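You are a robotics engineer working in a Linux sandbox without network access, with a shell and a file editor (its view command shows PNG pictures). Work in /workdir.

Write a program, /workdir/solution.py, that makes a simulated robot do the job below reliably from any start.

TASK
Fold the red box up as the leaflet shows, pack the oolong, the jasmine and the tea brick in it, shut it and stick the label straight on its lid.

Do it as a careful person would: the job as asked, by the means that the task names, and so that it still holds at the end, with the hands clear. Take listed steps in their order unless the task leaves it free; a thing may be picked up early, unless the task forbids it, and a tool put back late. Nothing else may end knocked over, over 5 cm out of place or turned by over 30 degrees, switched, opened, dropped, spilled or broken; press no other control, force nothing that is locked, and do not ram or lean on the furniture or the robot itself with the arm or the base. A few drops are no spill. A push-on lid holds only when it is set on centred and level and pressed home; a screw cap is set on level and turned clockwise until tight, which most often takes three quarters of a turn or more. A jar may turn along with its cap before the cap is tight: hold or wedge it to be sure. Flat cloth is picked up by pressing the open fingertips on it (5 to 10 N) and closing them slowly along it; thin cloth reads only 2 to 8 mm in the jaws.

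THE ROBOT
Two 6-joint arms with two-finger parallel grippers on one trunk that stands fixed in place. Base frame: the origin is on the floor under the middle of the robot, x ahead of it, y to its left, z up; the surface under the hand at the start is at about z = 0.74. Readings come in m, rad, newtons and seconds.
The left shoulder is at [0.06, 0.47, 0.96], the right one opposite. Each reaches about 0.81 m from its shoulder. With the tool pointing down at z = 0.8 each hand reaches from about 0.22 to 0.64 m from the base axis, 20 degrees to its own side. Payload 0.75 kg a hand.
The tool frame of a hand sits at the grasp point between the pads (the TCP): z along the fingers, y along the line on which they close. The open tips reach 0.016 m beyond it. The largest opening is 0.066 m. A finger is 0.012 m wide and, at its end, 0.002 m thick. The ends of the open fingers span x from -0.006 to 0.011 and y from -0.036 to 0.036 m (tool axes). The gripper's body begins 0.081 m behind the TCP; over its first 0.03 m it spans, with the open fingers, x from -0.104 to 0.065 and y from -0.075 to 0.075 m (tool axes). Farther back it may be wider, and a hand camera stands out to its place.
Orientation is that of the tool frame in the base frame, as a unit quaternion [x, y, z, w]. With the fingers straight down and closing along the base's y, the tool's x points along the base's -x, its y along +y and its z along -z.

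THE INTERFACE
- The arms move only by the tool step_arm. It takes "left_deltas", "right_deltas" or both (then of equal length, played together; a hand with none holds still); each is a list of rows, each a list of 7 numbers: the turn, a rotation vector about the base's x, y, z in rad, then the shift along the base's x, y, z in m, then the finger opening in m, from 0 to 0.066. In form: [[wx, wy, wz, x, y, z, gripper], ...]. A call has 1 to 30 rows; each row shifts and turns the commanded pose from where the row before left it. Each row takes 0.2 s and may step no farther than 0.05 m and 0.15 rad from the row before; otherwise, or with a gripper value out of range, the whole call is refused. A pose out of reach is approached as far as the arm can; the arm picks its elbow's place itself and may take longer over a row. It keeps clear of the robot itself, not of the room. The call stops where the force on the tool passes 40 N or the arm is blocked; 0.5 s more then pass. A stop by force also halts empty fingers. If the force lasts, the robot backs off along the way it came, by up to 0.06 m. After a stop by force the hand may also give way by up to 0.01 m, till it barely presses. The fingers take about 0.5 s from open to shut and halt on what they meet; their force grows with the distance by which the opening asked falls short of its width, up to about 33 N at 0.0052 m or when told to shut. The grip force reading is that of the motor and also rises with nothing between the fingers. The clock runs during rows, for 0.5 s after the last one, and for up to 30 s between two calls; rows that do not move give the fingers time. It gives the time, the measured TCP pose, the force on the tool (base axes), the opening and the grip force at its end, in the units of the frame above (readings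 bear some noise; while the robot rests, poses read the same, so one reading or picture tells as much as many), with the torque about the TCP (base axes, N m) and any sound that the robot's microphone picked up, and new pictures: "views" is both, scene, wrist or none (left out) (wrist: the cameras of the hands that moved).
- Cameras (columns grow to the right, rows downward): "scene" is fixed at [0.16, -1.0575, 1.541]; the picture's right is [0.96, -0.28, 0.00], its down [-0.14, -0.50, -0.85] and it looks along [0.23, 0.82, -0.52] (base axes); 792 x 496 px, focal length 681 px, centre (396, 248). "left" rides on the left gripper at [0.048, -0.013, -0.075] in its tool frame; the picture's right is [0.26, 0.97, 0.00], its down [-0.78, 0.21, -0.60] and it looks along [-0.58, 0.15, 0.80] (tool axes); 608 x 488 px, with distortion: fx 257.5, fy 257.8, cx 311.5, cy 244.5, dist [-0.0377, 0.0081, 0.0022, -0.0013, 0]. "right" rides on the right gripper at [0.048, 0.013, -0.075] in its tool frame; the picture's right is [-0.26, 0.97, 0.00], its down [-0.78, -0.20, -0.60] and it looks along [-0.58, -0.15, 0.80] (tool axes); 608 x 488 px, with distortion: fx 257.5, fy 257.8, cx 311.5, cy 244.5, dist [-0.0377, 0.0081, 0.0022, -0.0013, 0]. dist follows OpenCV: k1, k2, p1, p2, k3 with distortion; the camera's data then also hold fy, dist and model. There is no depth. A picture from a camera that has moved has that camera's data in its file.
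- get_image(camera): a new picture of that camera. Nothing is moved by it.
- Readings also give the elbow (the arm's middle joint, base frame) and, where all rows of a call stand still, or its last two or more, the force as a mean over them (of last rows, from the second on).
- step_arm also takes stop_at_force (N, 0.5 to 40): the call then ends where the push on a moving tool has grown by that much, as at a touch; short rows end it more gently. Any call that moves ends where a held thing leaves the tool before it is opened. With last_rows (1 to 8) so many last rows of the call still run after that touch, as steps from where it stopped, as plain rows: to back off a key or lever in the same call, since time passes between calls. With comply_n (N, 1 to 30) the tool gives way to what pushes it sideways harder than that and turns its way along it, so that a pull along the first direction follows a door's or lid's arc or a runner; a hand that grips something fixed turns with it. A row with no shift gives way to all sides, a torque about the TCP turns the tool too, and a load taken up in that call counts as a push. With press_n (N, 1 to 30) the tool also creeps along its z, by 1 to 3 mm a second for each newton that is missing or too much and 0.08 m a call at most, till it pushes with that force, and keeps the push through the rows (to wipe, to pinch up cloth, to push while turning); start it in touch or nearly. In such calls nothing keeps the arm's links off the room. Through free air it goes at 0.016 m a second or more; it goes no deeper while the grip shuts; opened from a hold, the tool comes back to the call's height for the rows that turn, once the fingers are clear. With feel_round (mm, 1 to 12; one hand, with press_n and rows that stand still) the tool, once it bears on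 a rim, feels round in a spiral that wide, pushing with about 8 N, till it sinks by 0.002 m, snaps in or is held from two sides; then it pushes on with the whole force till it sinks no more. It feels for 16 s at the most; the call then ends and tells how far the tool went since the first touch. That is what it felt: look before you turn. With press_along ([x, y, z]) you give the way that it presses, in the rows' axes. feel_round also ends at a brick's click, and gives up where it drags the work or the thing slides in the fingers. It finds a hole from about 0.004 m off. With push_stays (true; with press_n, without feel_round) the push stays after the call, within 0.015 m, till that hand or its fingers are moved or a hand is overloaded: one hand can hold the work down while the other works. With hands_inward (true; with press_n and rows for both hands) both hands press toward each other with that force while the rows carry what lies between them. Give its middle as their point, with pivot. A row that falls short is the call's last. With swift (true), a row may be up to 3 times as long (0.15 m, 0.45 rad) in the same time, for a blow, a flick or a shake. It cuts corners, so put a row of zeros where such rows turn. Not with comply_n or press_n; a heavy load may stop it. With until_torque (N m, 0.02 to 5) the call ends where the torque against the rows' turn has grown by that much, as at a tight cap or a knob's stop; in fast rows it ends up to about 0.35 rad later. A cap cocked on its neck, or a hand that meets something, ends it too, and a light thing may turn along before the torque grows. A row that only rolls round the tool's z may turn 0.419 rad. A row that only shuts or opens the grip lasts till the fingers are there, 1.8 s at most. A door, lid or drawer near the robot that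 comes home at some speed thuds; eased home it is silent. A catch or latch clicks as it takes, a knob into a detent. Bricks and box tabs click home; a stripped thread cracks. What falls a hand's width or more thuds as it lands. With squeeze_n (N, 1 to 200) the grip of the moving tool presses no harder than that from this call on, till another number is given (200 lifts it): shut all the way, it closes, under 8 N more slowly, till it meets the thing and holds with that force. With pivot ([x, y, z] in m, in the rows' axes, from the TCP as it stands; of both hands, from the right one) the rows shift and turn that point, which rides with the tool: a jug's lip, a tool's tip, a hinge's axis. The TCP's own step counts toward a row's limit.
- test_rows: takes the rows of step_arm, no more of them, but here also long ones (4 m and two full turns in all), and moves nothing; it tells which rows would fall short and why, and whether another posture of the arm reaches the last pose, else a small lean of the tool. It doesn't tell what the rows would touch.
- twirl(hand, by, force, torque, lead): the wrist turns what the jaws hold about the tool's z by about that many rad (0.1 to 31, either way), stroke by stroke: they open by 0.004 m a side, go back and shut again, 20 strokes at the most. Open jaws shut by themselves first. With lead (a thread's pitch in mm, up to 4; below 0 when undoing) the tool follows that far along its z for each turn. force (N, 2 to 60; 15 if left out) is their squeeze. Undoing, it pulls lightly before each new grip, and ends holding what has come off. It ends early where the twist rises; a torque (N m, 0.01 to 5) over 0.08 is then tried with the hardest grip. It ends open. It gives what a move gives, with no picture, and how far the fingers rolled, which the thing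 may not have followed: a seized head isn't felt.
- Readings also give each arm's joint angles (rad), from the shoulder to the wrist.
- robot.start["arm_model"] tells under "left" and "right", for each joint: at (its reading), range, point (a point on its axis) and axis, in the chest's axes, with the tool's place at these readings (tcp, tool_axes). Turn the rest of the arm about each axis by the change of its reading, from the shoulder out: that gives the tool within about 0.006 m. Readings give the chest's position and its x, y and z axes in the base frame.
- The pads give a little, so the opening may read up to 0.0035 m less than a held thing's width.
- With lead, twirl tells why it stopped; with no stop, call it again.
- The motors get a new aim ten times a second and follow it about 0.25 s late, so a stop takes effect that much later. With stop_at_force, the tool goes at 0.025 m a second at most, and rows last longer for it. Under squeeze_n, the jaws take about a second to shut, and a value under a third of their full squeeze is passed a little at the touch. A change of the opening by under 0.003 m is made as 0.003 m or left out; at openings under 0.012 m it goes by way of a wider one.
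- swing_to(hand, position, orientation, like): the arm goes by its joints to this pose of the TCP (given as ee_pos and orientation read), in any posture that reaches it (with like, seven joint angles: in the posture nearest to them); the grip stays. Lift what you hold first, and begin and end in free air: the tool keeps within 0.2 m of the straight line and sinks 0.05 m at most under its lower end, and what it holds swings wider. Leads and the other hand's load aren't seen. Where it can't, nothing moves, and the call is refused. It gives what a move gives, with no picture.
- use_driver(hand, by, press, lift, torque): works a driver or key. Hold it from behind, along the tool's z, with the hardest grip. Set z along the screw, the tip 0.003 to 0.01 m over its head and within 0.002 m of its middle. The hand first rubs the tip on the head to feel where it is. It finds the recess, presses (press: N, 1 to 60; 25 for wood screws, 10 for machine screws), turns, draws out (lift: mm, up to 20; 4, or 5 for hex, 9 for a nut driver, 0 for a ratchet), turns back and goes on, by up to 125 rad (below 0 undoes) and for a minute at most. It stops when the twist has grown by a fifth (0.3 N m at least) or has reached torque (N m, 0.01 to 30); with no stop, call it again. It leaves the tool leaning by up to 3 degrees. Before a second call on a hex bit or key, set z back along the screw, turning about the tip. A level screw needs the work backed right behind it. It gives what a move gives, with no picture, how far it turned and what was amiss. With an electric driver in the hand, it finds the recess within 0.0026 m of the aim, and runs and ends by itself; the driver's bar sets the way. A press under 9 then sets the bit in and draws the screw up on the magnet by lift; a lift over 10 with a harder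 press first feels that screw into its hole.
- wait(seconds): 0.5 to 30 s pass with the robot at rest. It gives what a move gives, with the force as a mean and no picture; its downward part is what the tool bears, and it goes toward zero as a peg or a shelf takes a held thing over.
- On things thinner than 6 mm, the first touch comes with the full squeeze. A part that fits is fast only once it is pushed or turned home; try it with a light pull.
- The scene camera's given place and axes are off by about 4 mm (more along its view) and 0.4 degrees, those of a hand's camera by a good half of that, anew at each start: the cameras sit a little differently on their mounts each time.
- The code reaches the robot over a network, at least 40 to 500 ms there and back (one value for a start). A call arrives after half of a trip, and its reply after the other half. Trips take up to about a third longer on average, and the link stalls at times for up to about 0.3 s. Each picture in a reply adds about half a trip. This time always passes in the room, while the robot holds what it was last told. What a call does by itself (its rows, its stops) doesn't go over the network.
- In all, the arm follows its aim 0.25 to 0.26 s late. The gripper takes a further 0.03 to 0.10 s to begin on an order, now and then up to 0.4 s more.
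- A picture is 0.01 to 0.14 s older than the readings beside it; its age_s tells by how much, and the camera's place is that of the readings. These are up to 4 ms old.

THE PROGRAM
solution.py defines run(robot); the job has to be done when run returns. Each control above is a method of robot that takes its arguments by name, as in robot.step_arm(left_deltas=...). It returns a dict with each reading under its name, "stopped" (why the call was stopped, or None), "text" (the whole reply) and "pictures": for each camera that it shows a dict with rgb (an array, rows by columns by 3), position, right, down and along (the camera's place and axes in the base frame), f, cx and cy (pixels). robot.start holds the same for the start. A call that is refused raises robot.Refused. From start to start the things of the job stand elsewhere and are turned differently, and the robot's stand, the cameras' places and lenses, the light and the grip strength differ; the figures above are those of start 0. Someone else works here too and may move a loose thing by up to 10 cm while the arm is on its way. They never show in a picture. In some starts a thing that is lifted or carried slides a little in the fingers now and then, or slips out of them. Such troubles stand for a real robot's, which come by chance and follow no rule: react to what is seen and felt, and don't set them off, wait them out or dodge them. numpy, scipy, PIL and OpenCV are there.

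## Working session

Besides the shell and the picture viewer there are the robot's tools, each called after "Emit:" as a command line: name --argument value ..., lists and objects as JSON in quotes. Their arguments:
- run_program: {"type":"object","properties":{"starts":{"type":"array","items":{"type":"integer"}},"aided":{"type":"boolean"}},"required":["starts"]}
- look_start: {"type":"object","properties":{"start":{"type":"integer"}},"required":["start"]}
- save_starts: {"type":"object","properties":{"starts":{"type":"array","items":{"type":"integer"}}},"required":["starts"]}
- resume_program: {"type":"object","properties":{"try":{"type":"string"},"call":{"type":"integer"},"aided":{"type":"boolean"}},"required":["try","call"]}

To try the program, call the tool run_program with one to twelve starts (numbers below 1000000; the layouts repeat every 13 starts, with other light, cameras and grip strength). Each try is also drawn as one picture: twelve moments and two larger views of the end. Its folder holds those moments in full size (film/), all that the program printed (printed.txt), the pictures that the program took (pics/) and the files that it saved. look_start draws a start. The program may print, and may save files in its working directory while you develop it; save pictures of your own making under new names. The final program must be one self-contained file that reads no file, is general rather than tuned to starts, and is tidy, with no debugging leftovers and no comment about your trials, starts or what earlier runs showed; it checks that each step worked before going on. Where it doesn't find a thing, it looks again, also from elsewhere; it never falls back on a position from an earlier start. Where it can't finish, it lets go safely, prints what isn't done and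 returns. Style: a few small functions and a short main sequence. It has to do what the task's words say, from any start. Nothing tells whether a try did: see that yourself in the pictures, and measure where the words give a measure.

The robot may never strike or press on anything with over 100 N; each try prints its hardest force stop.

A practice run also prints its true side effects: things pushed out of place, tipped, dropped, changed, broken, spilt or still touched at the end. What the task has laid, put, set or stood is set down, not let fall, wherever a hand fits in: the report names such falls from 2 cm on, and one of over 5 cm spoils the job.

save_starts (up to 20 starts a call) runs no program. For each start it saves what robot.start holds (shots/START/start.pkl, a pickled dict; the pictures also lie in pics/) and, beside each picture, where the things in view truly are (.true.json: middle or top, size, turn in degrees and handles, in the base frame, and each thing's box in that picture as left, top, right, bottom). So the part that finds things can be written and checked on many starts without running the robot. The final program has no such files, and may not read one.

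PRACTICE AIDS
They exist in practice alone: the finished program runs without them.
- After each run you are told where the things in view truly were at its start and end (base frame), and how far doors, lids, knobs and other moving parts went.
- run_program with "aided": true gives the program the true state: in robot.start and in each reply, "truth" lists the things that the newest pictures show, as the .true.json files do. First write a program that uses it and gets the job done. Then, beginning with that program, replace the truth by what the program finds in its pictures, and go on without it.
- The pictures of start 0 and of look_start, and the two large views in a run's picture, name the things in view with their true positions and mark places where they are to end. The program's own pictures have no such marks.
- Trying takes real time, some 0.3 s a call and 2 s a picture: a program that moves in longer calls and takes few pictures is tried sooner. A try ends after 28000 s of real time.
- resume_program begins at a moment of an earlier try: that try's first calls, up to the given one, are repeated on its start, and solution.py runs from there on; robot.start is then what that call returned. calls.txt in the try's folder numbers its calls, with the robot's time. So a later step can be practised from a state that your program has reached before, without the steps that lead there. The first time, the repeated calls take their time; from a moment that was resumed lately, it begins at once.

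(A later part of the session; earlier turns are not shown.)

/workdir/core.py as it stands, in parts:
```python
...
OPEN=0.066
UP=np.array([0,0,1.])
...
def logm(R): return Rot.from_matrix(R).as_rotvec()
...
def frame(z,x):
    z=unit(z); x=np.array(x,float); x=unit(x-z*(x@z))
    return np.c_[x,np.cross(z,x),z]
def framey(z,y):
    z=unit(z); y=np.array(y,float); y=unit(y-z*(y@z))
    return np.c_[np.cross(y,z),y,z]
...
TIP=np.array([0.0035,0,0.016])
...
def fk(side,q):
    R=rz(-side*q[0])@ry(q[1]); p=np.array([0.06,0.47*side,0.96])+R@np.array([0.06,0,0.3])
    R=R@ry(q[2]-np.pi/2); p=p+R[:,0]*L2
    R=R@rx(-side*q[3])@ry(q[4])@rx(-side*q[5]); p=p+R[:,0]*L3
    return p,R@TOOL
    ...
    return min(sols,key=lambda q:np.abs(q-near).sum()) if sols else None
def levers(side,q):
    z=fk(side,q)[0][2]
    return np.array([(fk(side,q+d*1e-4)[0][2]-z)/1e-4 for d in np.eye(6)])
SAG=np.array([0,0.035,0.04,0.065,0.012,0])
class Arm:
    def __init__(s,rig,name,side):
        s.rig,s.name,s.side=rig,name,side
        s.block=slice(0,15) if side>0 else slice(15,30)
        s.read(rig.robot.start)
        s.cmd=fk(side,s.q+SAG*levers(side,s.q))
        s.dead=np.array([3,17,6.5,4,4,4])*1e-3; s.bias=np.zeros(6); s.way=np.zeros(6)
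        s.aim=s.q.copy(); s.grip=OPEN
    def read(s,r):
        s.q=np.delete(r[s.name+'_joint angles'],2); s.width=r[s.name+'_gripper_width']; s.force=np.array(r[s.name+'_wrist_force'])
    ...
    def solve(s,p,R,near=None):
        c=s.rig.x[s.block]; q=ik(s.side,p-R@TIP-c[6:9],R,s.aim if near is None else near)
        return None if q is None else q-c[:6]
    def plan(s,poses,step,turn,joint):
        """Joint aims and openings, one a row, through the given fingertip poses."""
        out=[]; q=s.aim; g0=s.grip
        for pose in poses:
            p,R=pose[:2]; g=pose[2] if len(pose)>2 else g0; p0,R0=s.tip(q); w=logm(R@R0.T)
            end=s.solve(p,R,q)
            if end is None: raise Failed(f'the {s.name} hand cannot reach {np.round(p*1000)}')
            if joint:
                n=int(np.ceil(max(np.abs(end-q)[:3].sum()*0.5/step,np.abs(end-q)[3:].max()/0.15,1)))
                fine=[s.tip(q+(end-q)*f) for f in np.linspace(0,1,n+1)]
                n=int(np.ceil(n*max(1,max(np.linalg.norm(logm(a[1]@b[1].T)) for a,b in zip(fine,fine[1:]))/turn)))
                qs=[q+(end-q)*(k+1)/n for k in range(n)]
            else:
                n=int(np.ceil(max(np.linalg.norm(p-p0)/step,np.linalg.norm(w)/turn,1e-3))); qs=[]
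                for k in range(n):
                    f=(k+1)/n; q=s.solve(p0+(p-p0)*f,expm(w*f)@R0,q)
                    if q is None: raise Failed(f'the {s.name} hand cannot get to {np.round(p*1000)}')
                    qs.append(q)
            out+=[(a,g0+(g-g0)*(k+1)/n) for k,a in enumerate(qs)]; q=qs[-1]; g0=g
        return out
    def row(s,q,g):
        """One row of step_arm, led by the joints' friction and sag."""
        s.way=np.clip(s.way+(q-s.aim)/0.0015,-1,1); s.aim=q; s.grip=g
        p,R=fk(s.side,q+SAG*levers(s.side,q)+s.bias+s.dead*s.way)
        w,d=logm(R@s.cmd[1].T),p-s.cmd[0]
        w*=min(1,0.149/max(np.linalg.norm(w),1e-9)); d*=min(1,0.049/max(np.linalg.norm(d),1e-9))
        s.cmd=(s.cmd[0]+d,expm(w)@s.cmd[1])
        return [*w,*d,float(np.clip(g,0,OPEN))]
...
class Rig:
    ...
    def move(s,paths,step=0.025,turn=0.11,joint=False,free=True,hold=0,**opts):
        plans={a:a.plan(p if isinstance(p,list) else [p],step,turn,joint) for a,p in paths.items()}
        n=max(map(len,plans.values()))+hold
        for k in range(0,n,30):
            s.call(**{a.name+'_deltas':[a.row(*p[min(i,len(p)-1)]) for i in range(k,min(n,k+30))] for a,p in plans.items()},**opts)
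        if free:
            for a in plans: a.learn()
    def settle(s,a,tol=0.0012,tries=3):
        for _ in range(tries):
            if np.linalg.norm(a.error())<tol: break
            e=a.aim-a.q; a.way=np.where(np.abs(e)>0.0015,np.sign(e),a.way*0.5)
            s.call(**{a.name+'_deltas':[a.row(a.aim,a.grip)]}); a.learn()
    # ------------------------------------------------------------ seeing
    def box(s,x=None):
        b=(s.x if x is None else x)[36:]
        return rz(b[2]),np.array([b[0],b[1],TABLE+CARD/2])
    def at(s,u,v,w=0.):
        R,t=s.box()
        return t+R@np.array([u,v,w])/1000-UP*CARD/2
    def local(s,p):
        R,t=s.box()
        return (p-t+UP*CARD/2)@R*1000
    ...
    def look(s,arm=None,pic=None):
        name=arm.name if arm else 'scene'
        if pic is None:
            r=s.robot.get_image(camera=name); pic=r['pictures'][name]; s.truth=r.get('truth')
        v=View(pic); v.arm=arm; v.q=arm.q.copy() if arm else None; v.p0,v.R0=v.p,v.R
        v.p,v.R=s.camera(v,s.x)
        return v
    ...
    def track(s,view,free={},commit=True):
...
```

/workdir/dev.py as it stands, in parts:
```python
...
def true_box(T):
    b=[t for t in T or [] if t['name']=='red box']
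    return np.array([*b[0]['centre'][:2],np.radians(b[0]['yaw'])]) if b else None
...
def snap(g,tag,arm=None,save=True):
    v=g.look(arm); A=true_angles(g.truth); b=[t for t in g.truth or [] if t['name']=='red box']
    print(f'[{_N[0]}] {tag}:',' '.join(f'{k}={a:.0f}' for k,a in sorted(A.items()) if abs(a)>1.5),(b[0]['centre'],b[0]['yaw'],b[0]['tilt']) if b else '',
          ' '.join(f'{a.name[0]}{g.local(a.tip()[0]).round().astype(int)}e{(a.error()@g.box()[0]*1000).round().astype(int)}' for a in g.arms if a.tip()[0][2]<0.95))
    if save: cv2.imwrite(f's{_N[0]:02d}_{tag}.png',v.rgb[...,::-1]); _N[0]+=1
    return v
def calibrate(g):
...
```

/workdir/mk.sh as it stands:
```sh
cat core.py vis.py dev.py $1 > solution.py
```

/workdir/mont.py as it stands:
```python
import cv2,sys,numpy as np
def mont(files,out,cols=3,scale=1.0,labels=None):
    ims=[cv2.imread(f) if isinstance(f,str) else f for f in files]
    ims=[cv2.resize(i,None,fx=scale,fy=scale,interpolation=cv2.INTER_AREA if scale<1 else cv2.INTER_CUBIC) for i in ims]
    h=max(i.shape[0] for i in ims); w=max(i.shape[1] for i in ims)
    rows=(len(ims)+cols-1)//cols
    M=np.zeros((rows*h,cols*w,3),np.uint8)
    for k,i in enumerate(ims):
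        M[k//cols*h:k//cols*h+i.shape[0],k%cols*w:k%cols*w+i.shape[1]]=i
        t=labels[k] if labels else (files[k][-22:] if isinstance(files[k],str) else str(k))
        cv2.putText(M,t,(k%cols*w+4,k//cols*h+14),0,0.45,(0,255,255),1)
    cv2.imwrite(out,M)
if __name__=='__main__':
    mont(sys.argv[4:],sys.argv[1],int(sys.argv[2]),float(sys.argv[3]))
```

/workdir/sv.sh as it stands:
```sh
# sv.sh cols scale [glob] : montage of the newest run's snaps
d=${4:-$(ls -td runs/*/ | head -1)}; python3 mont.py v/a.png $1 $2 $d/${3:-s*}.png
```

View /workdir/v/a.png

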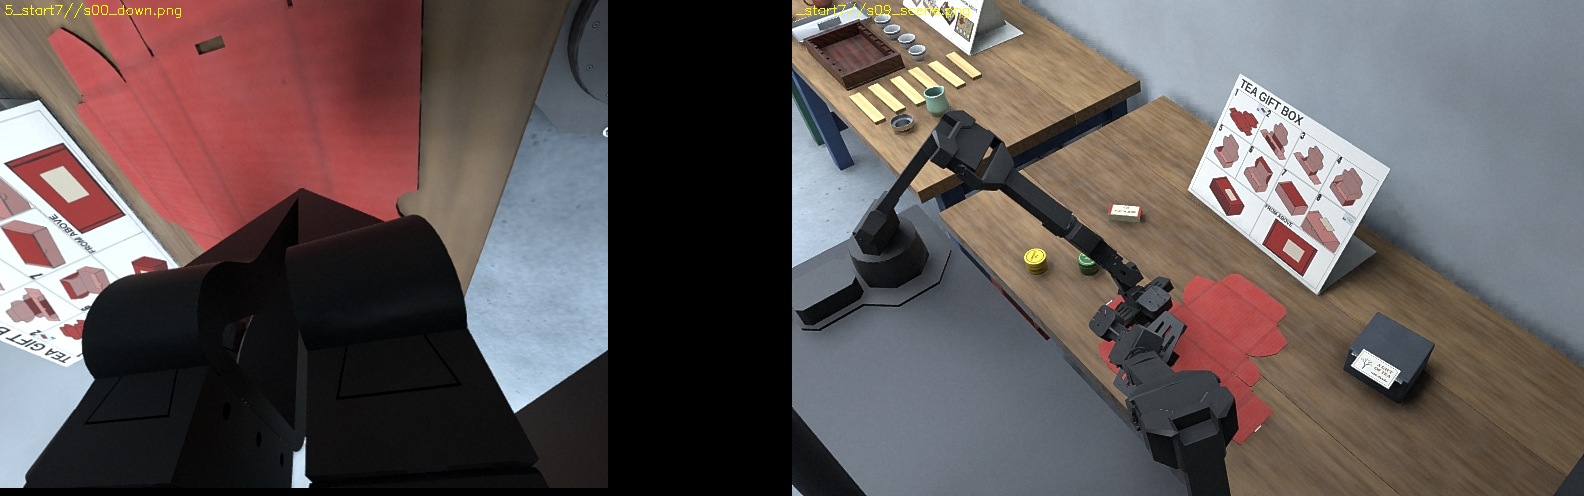

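```bash
cd /workdir; cat > e.py <<'E'
def run(robot):
    g=Rig(robot); L,R=g.arms
    def test(a,p,Rm):
        p=np.array(p)-Rm@TIP
        r=robot.test_rows(**{a.name+'_deltas':[[*logm(Rm@a.cmd[1].T),0,0,0,0],[0,0,0,p[0]-a.cmd[0][0],p[1]-a.cmd[0][1],0,0],[0,0,0,0,0,p[2]-a.cmd[0][2],0]]})
        return r['text']
    g.move({L:(np.array([.3,.35,1.]),frame([0,0,-1],[-1,0,0])),R:(np.array([.36,-.1,.95]),frame([0,0,-1],[-1,0,0]))},joint=True)
    for tag,Rm in [('vert cam back',frame([0,0,-1],[-1,0,0])),('vert rail x',frame([0,0,-1],[0,-1,0])),('tilt31 rail',frame([.6,0,-1],[0,-1,0])),('tilt31 cam',frame([.6,0,-1],[-1,0,0]))]:
        for x in (.3,.27,.24,.21):
            t=test(R,[x,-.07,.741],Rm); print(tag,x,t[:230])
            if 'short' in t and 'would' in t: break
    v=g.look(R)
    g.move({R:(np.array([.25,-.05,.95]),frame([-.3,0,-1],[0,-1,0]))},joint=True); snap(g,'a',R)
    g.move({R:(np.array([.32,-.05,.85]),frame([-.5,0,-1],[1,0,0]))},joint=True); snap(g,'a',R)
E
sh mk.sh e.py
```

```text
(no output)
```

Emit:
run_program --starts '[1]'

```text
start 1: the program ran to its end; ended at 16 s after 16 calls; force stops 0; side effects: none; picture: runs/006_start1/film.png
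truly, at the start (base frame, m): red box middle [0.383, 0.007, 0.741], turned -121.0 degrees; oolong middle [0.57, 0.262, 0.758], turned 23.0 degrees; red box inside top [0.386, 0.005, 0.743], turned -121.0 degrees; jasmine middle [0.295, 0.227, 0.758], turned -103.0 degrees; tea brick middle [0.479, 0.314, 0.751], turned -87.0 degrees; label middle [0.41, -0.326, 0.815], turned -105.0 degrees; red box left front ear middle [0.376, 0.142, 0.741], turned to -0.0 degrees (shut 90.0, open 0.0); red box left wall top middle [0.459, 0.133, 0.741], turned to -0.0 degrees (shut 90.0, open 0.0); red box left inner wall middle [0.474, 0.157, 0.741], turned to 0.0 degrees (shut 90.0, open 0.0); red box left outer wall middle [0.444, 0.109, 0.741], turned to -0.0 degrees (shut 90.0, open 0.0); red box right front ear middle [0.26, -0.05, 0.741], turned to -0.0 degrees (shut 90.0, open 0.0); red box right outer wall middle [0.321, -0.095, 0.741], turned to -0.0 degrees (shut 90.0, open 0.0); red box right wall top middle [0.306, -0.12, 0.741], turned to -0.0 degrees (shut 90.0, open 0.0); red box front wall middle [0.317, 0.047, 0.741], turned to 0.0 degrees (shut 90.0, open 0.0); red box right inner wall middle [0.291, -0.144, 0.741], turned to 0.0 degrees (shut 90.0, open 0.0); red box right back ear middle [0.389, -0.128, 0.741], turned to 0.0 degrees (shut 90.0, open 0.0)
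truly, at the end (base frame, m): red box middle [0.383, 0.007, 0.741], turned -121.0 degrees; oolong middle [0.57, 0.262, 0.758], turned 23.0 degrees; red box inside top [0.386, 0.005, 0.743], turned -121.0 degrees; jasmine middle [0.295, 0.227, 0.758], turned -103.0 degrees; tea brick middle [0.479, 0.314, 0.751], turned -87.0 degrees; red box right outer wall middle [0.321, -0.095, 0.741], turned to -0.0 degrees (shut 90.0, open 0.0); red box right front ear middle [0.26, -0.05, 0.741], turned to -0.0 degrees (shut 90.0, open 0.0); red box right wall top middle [0.306, -0.12, 0.741], turned to -0.0 degrees (shut 90.0, open 0.0); red box front wall middle [0.317, 0.047, 0.741], turned to 0.0 degrees (shut 90.0, open 0.0); red box right inner wall middle [0.291, -0.144, 0.741], turned to 0.0 degrees (shut 90.0, open 0.0); red box right back ear middle [0.389, -0.128, 0.741], turned to 0.0 degrees (shut 90.0, open 0.0); red box back wall middle [0.449, -0.033, 0.741], turned to -0.0 degrees (shut 90.0, open 0.0); red box right lid wing middle [0.462, -0.158, 0.741], turned to 0.0 degrees (shut 90.0, open 0.0); red box lid middle [0.513, -0.072, 0.741], turned to -0.0 degrees (shut 90.0, open 0.0); red box left front ear middle [0.376, 0.142, 0.741], turned to -0.0 degrees (shut 90.0, open 0.0); red box left outer wall middle [0.444, 0.109, 0.741], turned to -0.0 degrees (shut 90.0, open 0.0)
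truly, parts that move: red box left front ear turns from 90 (shut) to 0 (open) degrees: -0 at the start, -0 to -0 on the way, -0 at the end; red box left wall top turns from 90 (shut) to 0 (open) degrees: -0 at the start, -0 to -0 on the way, -0 at the end; red box left inner wall turns from 90 (shut) to 0 (open) degrees: 0 at the start, 0 to 0 on the way, 0 at the end; red box left outer wall turns from 90 (shut) to 0 (open) degrees: -0 at the start, -0 to -0 on the way, -0 at the end; red box right front ear turns from 90 (shut) to 0 (open) degrees: -0 at the start, -0 to -0 on the way, -0 at the end; red box right outer wall turns from 90 (shut) to 0 (open) degrees: -0 at the start, -0 to -0 on the way, -0 at the end; red box right wall top turns from 90 (shut) to 0 (open) degrees: -0 at the start, -0 to -0 on the way, -0 at the end; red box front wall turns from 90 (shut) to 0 (open) degrees: 0 at the start, 0 to 0 on the way, 0 at the end
vert cam back 0.3 every row is in reach
vert cam back 0.27 every row is in reach
vert cam back 0.24 every row is in reach
vert cam back 0.21 right hand would fall short: row 3 (row 3: the arm would meet the robot's body; short by 0.013 m and 0.0 rad; no clear posture reaches the last pose from here; it does with the tool turned by [0.0, 0.262, 0.0] rad about the base a
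vert rail x 0.3 every row is in reach
vert rail x 0.27 every row is in reach
vert rail x 0.24 right hand would fall short: row 3 (row 3: the arm would meet the robot's body; short by 0.006 m and 0.0 rad; no clear posture reaches the last pose from here; it does with the tool turned by [-0.192, 0.192, 0.0] rad about the bas
tilt31 rail 0.3 right hand would fall short: row 3 (row 3: the arm would meet the robot's body; short by 0.004 m and 0.0 rad; no clear posture reaches the last pose from here; it does with the tool turned by [-0.157, 0.192, -0.105] rad about the 
tilt31 cam 0.3 every row is in reach
tilt31 cam 0.27 right hand would fall short: row 3 (row 3: the arm would meet the robot's body; short by 0.05 m and 0.0 rad; no clear posture reaches the last pose from here; it does with the tool turned by [0.0, 0.262, 0.0] rad about the base ax
[0] a:   
[1] a:   r[320 -49 109]e[ 0  1 -1]
```

```bash
cd /workdir; python3 - <<'E'
s=open('core.py').read()
s=s.replace('''def levers(side,q):
    z=fk(side,q)[0][2]
    return np.array([(fk(side,q+d*1e-4)[0][2]-z)/1e-4 for d in np.eye(6)])
SAG=np.array([0,0.035,0.04,0.065,0.012,0])
''','''def levers(side,q):
    """How the fingertips move with each joint, 6 by 3."""
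    def tip(q): p,R=fk(side,q); return p+R@TIP
    p=tip(q)
    return np.array([(tip(q+d*1e-4)-p)/1e-4 for d in np.eye(6)])
SAG=np.array([0,0.035,0.04,0.06,0.012,0])
STIFF=np.array([43,265,227,10.4,37.1,10.4])
''')
s=s.replace("s.cmd=fk(side,s.q+SAG*levers(side,s.q))","s.cmd=fk(side,s.q+SAG*levers(side,s.q)[:,2])")
s=s.replace("s.aim=s.q.copy(); s.grip=OPEN","s.aim=s.q.copy(); s.lead=s.q.copy(); s.grip=OPEN; s.push=np.zeros(3)")
s=s.replace("out=[]; q=s.aim; g0=s.grip","out=[]; q=s.aim; g0=s.grip; F0=s.push")
s=s.replace("g=pose[2] if len(pose)>2 else g0;","g=pose[2] if len(pose)>2 and pose[2] is not None else g0; F=np.array(pose[3],float) if len(pose)>3 else np.zeros(3);")
s=s.replace("np.linalg.norm(w)/turn,1e-3)))","np.linalg.norm(w)/turn,np.linalg.norm(F-F0)/3,1e-3)))")
s=s.replace("out+=[(a,g0+(g-g0)*(k+1)/n) for k,a in enumerate(qs)]; q=qs[-1]; g0=g","out+=[(a,g0+(g-g0)*(k+1)/n,F0+(F-F0)*(k+1)/n) for k,a in enumerate(qs)]; q=qs[-1]; g0=g; F0=F")
s=s.replace('''    def row(s,q,g):''','''    def row(s,q,g,F):''')
s=s.replace('''        s.way=np.clip(s.way+(q-s.aim)/0.0015,-1,1); s.aim=q; s.grip=g
        p,R=fk(s.side,q+SAG*levers(s.side,q)+s.bias+s.dead*s.way)''','''        J=levers(s.side,q); lead=q+J@F/STIFF
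        s.way=np.clip(s.way+(lead-s.lead)/0.0015,-1,1); s.aim,s.lead,s.grip,s.push=q,lead,g,F
        p,R=fk(s.side,lead+SAG*J[:,2]+s.bias+s.dead*s.way)''')
s=s.replace("a.row(a.aim,a.grip)","a.row(a.aim,a.grip,a.push)")
open('core.py','w').write(s)
E
cat > e.py <<'E'
def run(robot):
    g=Rig(robot); L,R=g.arms
    g.x[36:]=true_box(robot.start['truth']); g.P[36:,36:]=np.diag([.001,.001,.01])**2
    calibrate(g)
    Rb=g.box()[0]
    hold=Rb@frame([.5,.2,-1],[-1,-.4,0])
    tool=Rb@framey([-.6,0,-1],[1,0,0])
    print(R.solve(g.at(210,25,30),tool))
    g.move({L:(g.at(-30,0,40),hold,0),R:(g.at(210,25,40),tool,0)},joint=True)
    for a,(u,v),T in ((L,(-30,0),hold),(R,(210,25),tool)):
        g.move({a:(g.at(u,v,15),T)},step=.01); g.settle(a); f=g.track(g.look(a)); print(f and (f['n'],f['x']*1000))
        for w in (12,10,8,6,4,2):
            g.move({a:(g.at(u,v,w),T)},step=.01,free=False)
            print(a.name,w,g.local(a.tip()[0]),a.force)
        for F in (2,5,8) if a is L else (1,):
            g.move({a:(g.at(u,v,5 if a is L else 1),T,0,[0,0,-F])},free=False); print(a.name,F,g.local(a.tip()[0]),a.force)
    snap(g,'down',R)
    for u,w in [(205,0),(202,0),(199,0),(196,1),(195,4),(194,8),(192,14),(188,22),(180,40)]:
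        g.move({R:(g.at(u,25,w),tool)},step=.002,free=False); snap(g,'lift',R)
    snap(g,'scene')
    for a in (45,70,90):
        r=70; g.move({R:(g.at(93+r*np.cos(np.radians(a))+3,25,r*np.sin(np.radians(a))),tool)},step=.005,free=False); snap(g,'fold',R)
    g.move({R:(g.at(200,25,90),tool)},step=.005,free=False); snap(g,'back',R)
    robot.wait(seconds=10); snap(g,'later',R)
E
sh mk.sh e.py
```

```text
(no output)
```

Emit:
run_program --starts '[7]' --aided true

```text
start 7: the program ran to its end; ended at 104 s after 71 calls; force stops 0; side effects: gift box is still touched; picture: runs/007_start7/film.png
truly, at the start (base frame, m): red box middle [0.358, -0.025, 0.741], turned -88.0 degrees; oolong middle [0.382, 0.275, 0.758], turned -54.0 degrees; red box inside top [0.362, -0.025, 0.743], turned -88.0 degrees; jasmine middle [0.301, 0.354, 0.758], turned 36.0 degrees; tea brick middle [0.54, 0.345, 0.751], turned 130.0 degrees; label middle [0.579, -0.317, 0.815], turned -82.0 degrees; red box front wall middle [0.281, -0.029, 0.741], turned to 0.0 degrees (shut 90.0, open 0.0); red box right outer wall middle [0.363, -0.144, 0.741], turned to -0.0 degrees (shut 90.0, open 0.0); red box right front ear middle [0.287, -0.141, 0.741], turned to -0.0 degrees (shut 90.0, open 0.0); red box back wall middle [0.435, -0.022, 0.741], turned to -0.0 degrees (shut 90.0, open 0.0); red box right wall top middle [0.364, -0.173, 0.741], turned to -0.0 degrees (shut 90.0, open 0.0); red box right back ear middle [0.438, -0.134, 0.741], turned to 0.0 degrees (shut 90.0, open 0.0); red box right inner wall middle [0.365, -0.201, 0.741], turned to 0.0 degrees (shut 90.0, open 0.0); red box left outer wall middle [0.353, 0.094, 0.741], turned to -0.0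 degrees (shut 90.0, open 0.0); red box left front ear middle [0.278, 0.084, 0.741], turned to -0.0 degrees (shut 90.0, open 0.0); red box lid middle [0.51, -0.019, 0.741], turned to -0.0 degrees (shut 90.0, open 0.0)
truly, at the end (base frame, m): red box middle [0.357, -0.023, 0.741], turned -87.0 degrees; oolong middle [0.382, 0.275, 0.758], turned -54.0 degrees; red box inside top [0.361, -0.023, 0.743], turned -87.0 degrees; jasmine middle [0.301, 0.354, 0.758], turned 36.0 degrees; tea brick middle [0.54, 0.345, 0.751], turned 130.0 degrees; label middle [0.579, -0.317, 0.815], turned -82.0 degrees; red box front wall middle [0.281, -0.026, 0.742], turned to 0.1 degrees (shut 90.0, open 0.0); red box back wall middle [0.435, -0.019, 0.741], turned to 0.0 degrees (shut 90.0, open 0.0); red box left outer wall middle [0.352, 0.096, 0.742], turned to 0.1 degrees (shut 90.0, open 0.0); red box left front ear middle [0.277, 0.086, 0.742], turned to 0.0 degrees (shut 90.0, open 0.0); red box left back ear middle [0.428, 0.093, 0.742], turned to 0.0 degrees (shut 90.0, open 0.0); red box right inner wall middle [0.366, -0.199, 0.742], turned to 0.8 degrees (shut 90.0, open 0.0); red box left wall top middle [0.351, 0.125, 0.742], turned to -0.0 degrees (shut 90.0, open 0.0); red box right wall top middle [0.364, -0.171, 0.742], turned to 0.7 degrees (shut 90.0, open 0.0); red box right outer wall middle [0.363, -0.142, 0.742], turned to 0.1 degrees (shut 90.0, open 0.0); red box left inner wall middle [0.349, 0.153, 0.742], turned to -0.0 degrees (shut 90.0, open 0.0)
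truly, parts that move: red box front wall turns from 90 (shut) to 0 (open) degrees: 0 at the start, 0 to 0.1 on the way, 0.1 at the end; red box right outer wall turns from 90 (shut) to 0 (open) degrees: -0 at the start, -0 to 1.6 on the way, 0.1 at the end; red box right front ear turns from 90 (shut) to 0 (open) degrees: -0 at the start, -0 to -0 on the way, -0 at the end; red box back wall turns from 90 (shut) to 0 (open) degrees: -0 at the start, -0 to -0 on the way, 0 at the end; red box right wall top turns from 90 (shut) to 0 (open) degrees: -0 at the start, -0 to 3.7 on the way, 0.7 at the end; red box right back ear turns from 90 (shut) to 0 (open) degrees: 0 at the start, 0 to 0 on the way, 0 at the end; red box right inner wall turns from 90 (shut) to 0 (open) degrees: 0 at the start, 0 to 3.6 on the way, 0.8 at the end; red box left outer wall turns from 90 (shut) to 0 (open) degrees: -0 at the start, -0 to 0.1 on the way, 0.1 at the end
2.4  -0.9   4.2   1.4  -1.4]
[    3.1    -0.9     0.8     0.6    -3.2    -6.2   358.5   -24.9 -1526.3]
[0.4 0.5 2.1 1.  0.7 2.6]
(48, array([-3. , -3.1, -2. , -0.5,  0.7, -0.4]))
left 12 [-28.8   0.7  13.1] [-3.9  5.5  4.5]
left 10 [-29.    0.3   9.7] [-3.2  4.5  4.5]
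left 8 [-28.6   0.6   8.1] [-5.9  7.6  5.3]
left 6 [-28.    0.8   7.5] [-4.3  5.3  6.2]
left 4 [-27.4   1.3   7.2] [-4.8  4.9  6.4]
left 2 [-26.9   1.5   7.6] [-5.4  8.3 10.8]
left 2 [-29.1   1.1   8.2] [ 6.1 -7.4  1.1]
left 5 [-29.8  -0.2   7.3] [ 5.  -7.2  9.5]
left 8 [-30.5   0.3   7. ] [ 4.8 -7.5 12.2]
(104, array([ 0.3,  2.3,  0.2, -0.1,  0.9,  0.5]))
right 12 [209.8  27.6  13.8] [ 0.2 -0.4  3.2]
right 10 [209.5  26.7  11.2] [-2.1 -0.8  4.1]
right 8 [209.5  25.6   8.7] [-4.2 -1.5  4.8]
right 6 [209.1  25.5   6.7] [-5.  -2.2  4.3]
right 4 [209.1  25.7   5.6] [-3.8 -1.8  5.2]
right 2 [209.3  24.5   3. ] [-5.2 -1.7  4.3]
right 1 [209.9  25.6   1.6] [-2.5  0.   4.1]
[0] down:  ([0.358, -0.024, 0.741], -88.0, 0) l[-31   0   7]e[-1  0  2] r[210  26   2]e[0 1 1]
[1] lift:  ([0.358, -0.024, 0.741], -88.0, 0) l[-31   0   7]e[-1  0  2] r[209  26   1]e[4 1 1]
[2] lift:  ([0.358, -0.024, 0.741], -88.0, 0) l[-31   0   7]e[-1  0  2] r[208  27   2]e[6 2 2]
[3] lift:  ([0.358, -0.024, 0.741], -88.0, 0) l[-31   0   7]e[-1  0  2] r[206  28   2]e[7 3 2]
[4] lift:  ([0.357, -0.024, 0.741], -88.0, 0) l[-31  -1   7]e[-1 -1  2] r[201  28   1]e[5 3 0]
[5] lift:  ([0.357, -0.024, 0.741], -88.0, 0) l[-31  -1   7]e[-1 -1  2] r[201  27   1]e[ 6  2 -3]
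[6] lift:  ([0.357, -0.024, 0.741], -88.0, 0) l[-31  -1   7]e[-1 -1  2] r[200  27   5]e[ 6  2 -3]
[7] lift:  ([0.358, -0.023, 0.741], -87.0, 0) l[-31  -1   7]e[-1 -1  2] r[200  28  11]e[ 8  3 -3]
[8] lift:  ([0.358, -0.023, 0.741], -87.0, 0) l[-31  -1   7]e[-1 -1  2] r[188  24  22]e[ 0 -1  0]
[9] lift:  ([0.358, -0.023, 0.741], -87.0, 0) l[-31   0   8]e[-1  0  3] r[181  25  39]e[ 1  0 -1]
[10] scene:  ([0.358, -0.023, 0.741], -87.0, 0) l[-31   0   8]e[-1  0  3] r[181  25  39]e[ 1  0 -1]
[11] fold:  ([0.358, -0.023, 0.741], -87.0, 0) l[-32  -1   7]e[-2 -1  2] r[146  26  49]e[1 1 0]
[12] fold:  ([0.358, -0.023, 0.741], -87.0, 0) l[-32  -1   7]e[-2 -1  2] r[123  35  66]e[ 3 10  0]
[13] fold:  ([0.358, -0.023, 0.741], -87.0, 0) l[-32  -1   7]e[-2 -1  2] r[99 37 71]e[ 3 12  1]
[14] back:  ([0.357, -0.023, 0.741], -87.0, 0) l[-32  -1   7]e[-2 -1  2] r[203  38  90]e[ 3 13  0]
[15] later:  ([0.357, -0.023, 0.741], -87.0, 0) l[-32  -1   7]e[-2 -1  2] r[203  38  90]e[ 3 13  0]
```

```bash
cd /workdir; sed -n 17,60p $(ls -td runs/*/ | head -1)/printed.txt | cut -c1-200 | head -24; sh sv.sh 4 0.7
```

```text
[0.4 0.5 2.1 1.  0.7 2.6]
(48, array([-3. , -3.1, -2. , -0.5,  0.7, -0.4]))
left 12 [-28.8   0.7  13.1] [-3.9  5.5  4.5]
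left 10 [-29.    0.3   9.7] [-3.2  4.5  4.5]
left 8 [-28.6   0.6   8.1] [-5.9  7.6  5.3]
left 6 [-28.    0.8   7.5] [-4.3  5.3  6.2]
left 4 [-27.4   1.3   7.2] [-4.8  4.9  6.4]
left 2 [-26.9   1.5   7.6] [-5.4  8.3 10.8]
left 2 [-29.1   1.1   8.2] [ 6.1 -7.4  1.1]
left 5 [-29.8  -0.2   7.3] [ 5.  -7.2  9.5]
left 8 [-30.5   0.3   7. ] [ 4.8 -7.5 12.2]
(104, array([ 0.3,  2.3,  0.2, -0.1,  0.9,  0.5]))
right 12 [209.8  27.6  13.8] [ 0.2 -0.4  3.2]
right 10 [209.5  26.7  11.2] [-2.1 -0.8  4.1]
right 8 [209.5  25.6   8.7] [-4.2 -1.5  4.8]
right 6 [209.1  25.5   6.7] [-5.  -2.2  4.3]
right 4 [209.1  25.7   5.6] [-3.8 -1.8  5.2]
right 2 [209.3  24.5   3. ] [-5.2 -1.7  4.3]
right 1 [209.9  25.6   1.6] [-2.5  0.   4.1]
[0] down:  ([0.358, -0.024, 0.741], -88.0, 0) l[-31   0   7]e[-1  0  2] r[210  26   2]e[0 1 1]
[1] lift:  ([0.358, -0.024, 0.741], -88.0, 0) l[-31   0   7]e[-1  0  2] r[209  26   1]e[4 1 1]
[2] lift:  ([0.358, -0.024, 0.741], -88.0, 0) l[-31   0   7]e[-1  0  2] r[208  27   2]e[6 2 2]
[3] lift:  ([0.358, -0.024, 0.741], -88.0, 0) l[-31   0   7]e[-1  0  2] r[206  28   2]e[7 3 2]
[4] lift:  ([0.357, -0.024, 0.741], -88.0, 0) l[-31  -1   7]e[-1 -1  2] r[201  28   1]e[5 3 0]
```

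View /workdir/v/a.png

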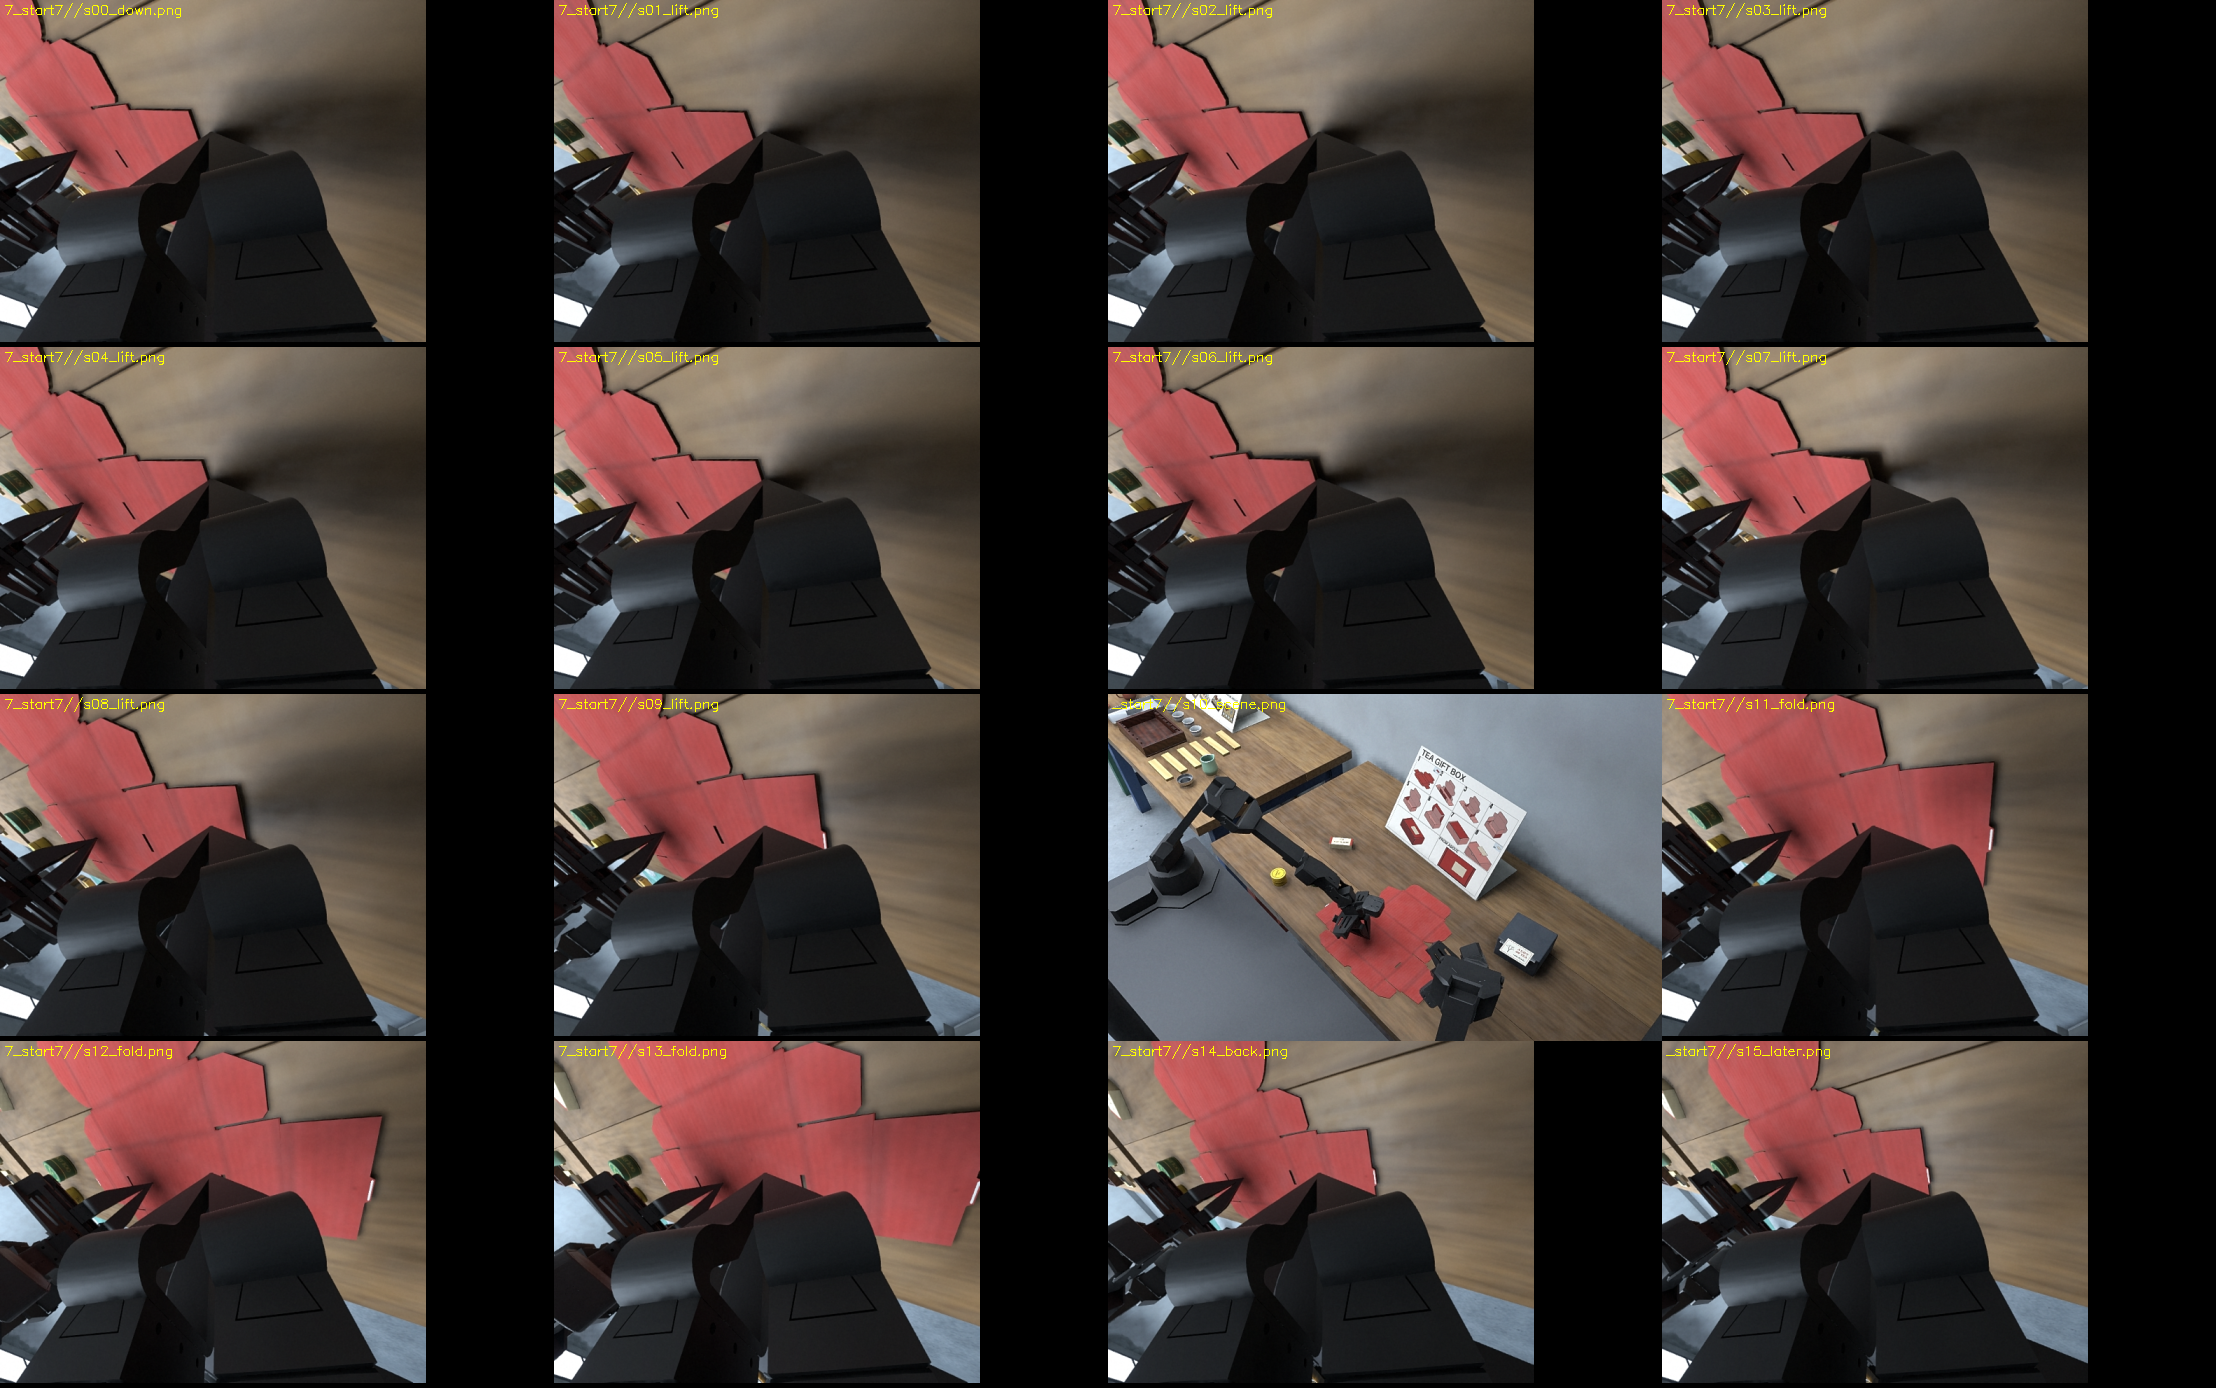

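```bash
cd /workdir
cat > e.py <<'E'
def run(robot):
    g=Rig(robot); L,R=g.arms
    g.x[36:]=true_box(robot.start['truth']); g.P[36:,36:]=np.diag([.001,.001,.01])**2
    calibrate(g)
    Rb=g.box()[0]
    hold=Rb@frame([.55,.1,-1],[-1,-.3,0])
    d=Rb@[0,1,0]
    tool=framey(d*.18-UP,d); off=tool[:,1]*0.033
    u=60
    print(R.solve(g.at(u,-110,30)+off,tool))
    g.move({L:(g.at(-45,-30,40),hold,0),R:(g.at(u,-110,30)+off,tool,OPEN)},joint=True)
    g.move({L:(g.at(-45,-30,7),hold)},step=.008); g.move({L:(g.at(-45,-30,6),hold,0,[0,0,-14])},free=False)
    g.move({R:(g.at(u,-110,10)+off,tool)},step=.008); g.settle(R); f=g.track(g.look(R))
    g.move({R:(g.at(u,-110,0)+off,tool,None,[0,0,-2])},step=.004,free=False); snap(g,'down',R)
    w0=g.local(R.tip()[0]-off)[2]
    g.move({R:(g.at(u,-103,w0)+off,tool,None,d*5-UP*1.5)},step=.003,free=False); snap(g,'edge',R)
    p0=R.tip()[0]
    def arc(a,F,f=1):
        a=np.radians(a); c,s=np.cos(a),np.sin(a)
        return (p0+0.0515*((1-c)*d+s*UP),tool,None,F*(c*d-s*UP)+f*(s*d+c*UP))
    for A,F in (((0,5,10,15),5),((20,25,30),5),((35,40,45),4),((50,55,60),3)):
        g.move({R:[arc(a,F) for a in A]},step=.01,free=False); snap(g,'arc',R)
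    g.move({R:(R.tip()[0]-d*.012+UP*.02,tool)},step=.01,free=False); snap(g,'free',R); snap(g,'free',L); snap(g,'free')
    robot.wait(seconds=10); snap(g,'later',R)
E
sh mk.sh e.py
```

```text
(no output)
```

Emit:
run_program --starts '[7]' --aided true

```text
start 7: the program ran to its end; ended at 68 s after 41 calls; force stops 0; side effects: gift box is still touched; picture: runs/008_start7/film.png
truly, at the start (base frame, m): red box middle [0.358, -0.025, 0.741], turned -88.0 degrees; oolong middle [0.382, 0.275, 0.758], turned -54.0 degrees; red box inside top [0.362, -0.025, 0.743], turned -88.0 degrees; jasmine middle [0.301, 0.354, 0.758], turned 36.0 degrees; tea brick middle [0.54, 0.345, 0.751], turned 130.0 degrees; label middle [0.579, -0.317, 0.815], turned -82.0 degrees; red box front wall middle [0.281, -0.029, 0.741], turned to 0.0 degrees (shut 90.0, open 0.0); red box right outer wall middle [0.363, -0.144, 0.741], turned to -0.0 degrees (shut 90.0, open 0.0); red box right front ear middle [0.287, -0.141, 0.741], turned to -0.0 degrees (shut 90.0, open 0.0); red box back wall middle [0.435, -0.022, 0.741], turned to -0.0 degrees (shut 90.0, open 0.0); red box right wall top middle [0.364, -0.173, 0.741], turned to -0.0 degrees (shut 90.0, open 0.0); red box right back ear middle [0.438, -0.134, 0.741], turned to 0.0 degrees (shut 90.0, open 0.0); red box right inner wall middle [0.365, -0.201, 0.741], turned to 0.0 degrees (shut 90.0, open 0.0); red box left outer wall middle [0.353, 0.094, 0.741], turned to -0.0 degrees (shut 90.0, open 0.0); red box left front ear middle [0.278, 0.084, 0.741], turned to -0.0 degrees (shut 90.0, open 0.0); red box lid middle [0.51, -0.019, 0.741], turned to -0.0 degrees (shut 90.0, open 0.0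)
truly, at the end (base frame, m): red box middle [0.361, -0.019, 0.741], turned -84.0 degrees; jasmine middle [0.301, 0.354, 0.758], turned 36.0 degrees; tea brick middle [0.54, 0.345, 0.751], turned 130.0 degrees; label middle [0.579, -0.317, 0.815], turned -82.0 degrees; red box front wall middle [0.285, -0.027, 0.742], turned to 0.3 degrees (shut 90.0, open 0.0); red box left outer wall middle [0.349, 0.099, 0.742], turned to 0.1 degrees (shut 90.0, open 0.0); red box left front ear middle [0.275, 0.085, 0.742], turned to 0.0 degrees (shut 90.0, open 0.0); red box right outer wall middle [0.373, -0.138, 0.742], turned to 0.3 degrees (shut 90.0, open 0.0); red box right front ear middle [0.297, -0.139, 0.742], turned to 0.0 degrees (shut 90.0, open 0.0); red box right wall top middle [0.376, -0.166, 0.742], turned to -0.0 degrees (shut 90.0, open 0.0); red box back wall middle [0.438, -0.012, 0.742], turned to -0.0 degrees (shut 90.0, open 0.0); red box left back ear middle [0.425, 0.1, 0.742], turned to 0.0 degrees (shut 90.0, open 0.0); red box right inner wall middle [0.379, -0.194, 0.742], turned to -0.0 degrees (shut 90.0, open 0.0); red box left inner wall middle [0.344, 0.156, 0.742], turned to -0.0 degrees (shut 90.0, open 0.0); red box right back ear middle [0.448, -0.123, 0.742], turned to 0.0 degrees (shut 90.0, open 0.0); red box lid middle [0.513, -0.004, 0.742], turned to -0.0 degrees (shut 90.0, open 0.0)
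truly, parts that move: red box front wall turns from 90 (shut) to 0 (open) degrees: 0 at the start, 0 to 0.3 on the way, 0.3 at the end; red box right outer wall turns from 90 (shut) to 0 (open) degrees: -0 at the start, -0 to 0.3 on the way, 0.3 at the end; red box right front ear turns from 90 (shut) to 0 (open) degrees: -0 at the start, -0 to -0 on the way, 0 at the end; red box back wall turns from 90 (shut) to 0 (open) degrees: -0 at the start, -0 to -0 on the way, -0 at the end; red box right wall top turns from 90 (shut) to 0 (open) degrees: -0 at the start, -0 to -0 on the way, -0 at the end; red box right back ear turns from 90 (shut) to 0 (open) degrees: 0 at the start, 0 to 0 on the way, 0 at the end; red box right inner wall turns from 90 (shut) to 0 (open) degrees: 0 at the start, 0 to 0 on the way, -0 at the end; red box left outer wall turns from 90 (shut) to 0 (open) degrees: -0 at the start, -0 to 0.1 on the way, 0.1 at the end
fingers 48
fingers 47
left [-1.1 -0.7 -4. ] (269, 0.42, array([ 47.6, -14.1, -48.7,  -1.6,   2.6,  -2.2]))
right [ 0.5  0.6 -1. ] (263, 0.43, array([ 21.7,  27.5, -30.8,  -5.2,   3.7,   3.1]))
left [ 0.8 -0.8  2.4] (234, 0.48, array([-3.4, -8.1, -3.2, -0.4,  1.2,  2.4]))
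right [ 0.2 -0.3 -0.1] (235, 0.46, array([-0.3, 18. ,  9.8,  0.8,  1.4,  3.3]))
left [ 0.3 -1.1 -1.5] (246, 0.61, array([ 0.9, -3.7, -3.3, -0. ,  1.3,  0.8]))
right [-0.5  2.   0.7] (247, 0.46, array([-0.1,  3.1,  1.5, -0.9,  1. ,  0.4]))
left [-0.1  0.7 -0.1] (228, 0.76, array([ 1.3, -3.1,  0.2,  0.5, -1.2, -0. ]))
right [-0.8 -0.1 -4.2] (207, 0.69, array([ 2.2,  2.3,  1.5, -0.4, -0.9, -0.1]))
left [ 0.3 -2.1  2.2] (264, 0.5, array([-1.1, -0.4, -1.2, -0.8,  0.6,  0.6]))
right [1.6 0.2 2.5] (281, 0.42, array([-0.2,  5.1,  2.7, -0.2, -0.5,  0.6]))
scene (300, 0.42, array([-2.6, -7.6, -5.2, -0.9,  1.5, -0.4]))
[  8.3   4.1   6.1 -64.1 -13.5  12.1  -5.   -0.9   2.   -1.1   1.5   6.4  -1.8   0.8  -2.7]
[  1.8   0.3   4.3 -13.4 -24.9  36.   -5.   -0.1   2.2   1.1   2.4  -0.9   4.2   1.3  -1.4]
[    3.1    -0.8     0.7     0.5    -3.2    -6.2   358.5   -24.9 -1526.3]
[ 1.1  0.5  1.8  2.9 -0.7 -0.4]
[0] down:  ([0.357, -0.024, 0.741], -88.0, 0) l[-45 -31   7]e[ 0 -1  1] r[ 58 -78   9]e[-2  0  3]
[1] edge:  ([0.362, -0.02, 0.741], -84.0, 0) l[-46 -29   8]e[-1  1  2] r[ 69 -46  15]e[ 9 25  6]
[2] arc:  ([0.362, -0.02, 0.741], -84.0, 0) l[-47 -29   7]e[-2  1  1] r[ 81 -17  31]e[12 26  3]
[3] arc:  ([0.362, -0.02, 0.741], -84.0, 0) l[-47 -29   7]e[-2  1  1] r[ 81 -16  42]e[12 23  1]
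[4] arc:  ([0.362, -0.02, 0.741], -84.0, 0) l[-47 -29   8]e[-2  1  2] r[ 78 -13  52]e[ 9 17  0]
[5] arc:  ([0.362, -0.02, 0.741], -84.0, 0) l[-47 -29   8]e[-2  1  2] r[76 -8 59]e[ 7 12  0]
[6] free:  ([0.362, -0.02, 0.741], -84.0, 0) l[-47 -29   7]e[-2  1  1] r[ 76 -19  80]e[0 1 0]
[7] free:  ([0.362, -0.02, 0.741], -84.0, 0) l[-47 -29   7]e[-2  1  1] r[ 76 -19  80]e[0 1 0]
[8] free:  ([0.362, -0.02, 0.741], -84.0, 0) l[-47 -29   7]e[-2  1  1] r[ 76 -19  80]e[0 1 0]
[9] later:  ([0.361, -0.019, 0.741], -84.0, 0) l[-47 -29   7]e[-2  1  1] r[ 76 -19  80]e[0 1 0]
```

```bash
cd /workdir; sh sv.sh 4 0.55
```

```text
(no output)
```

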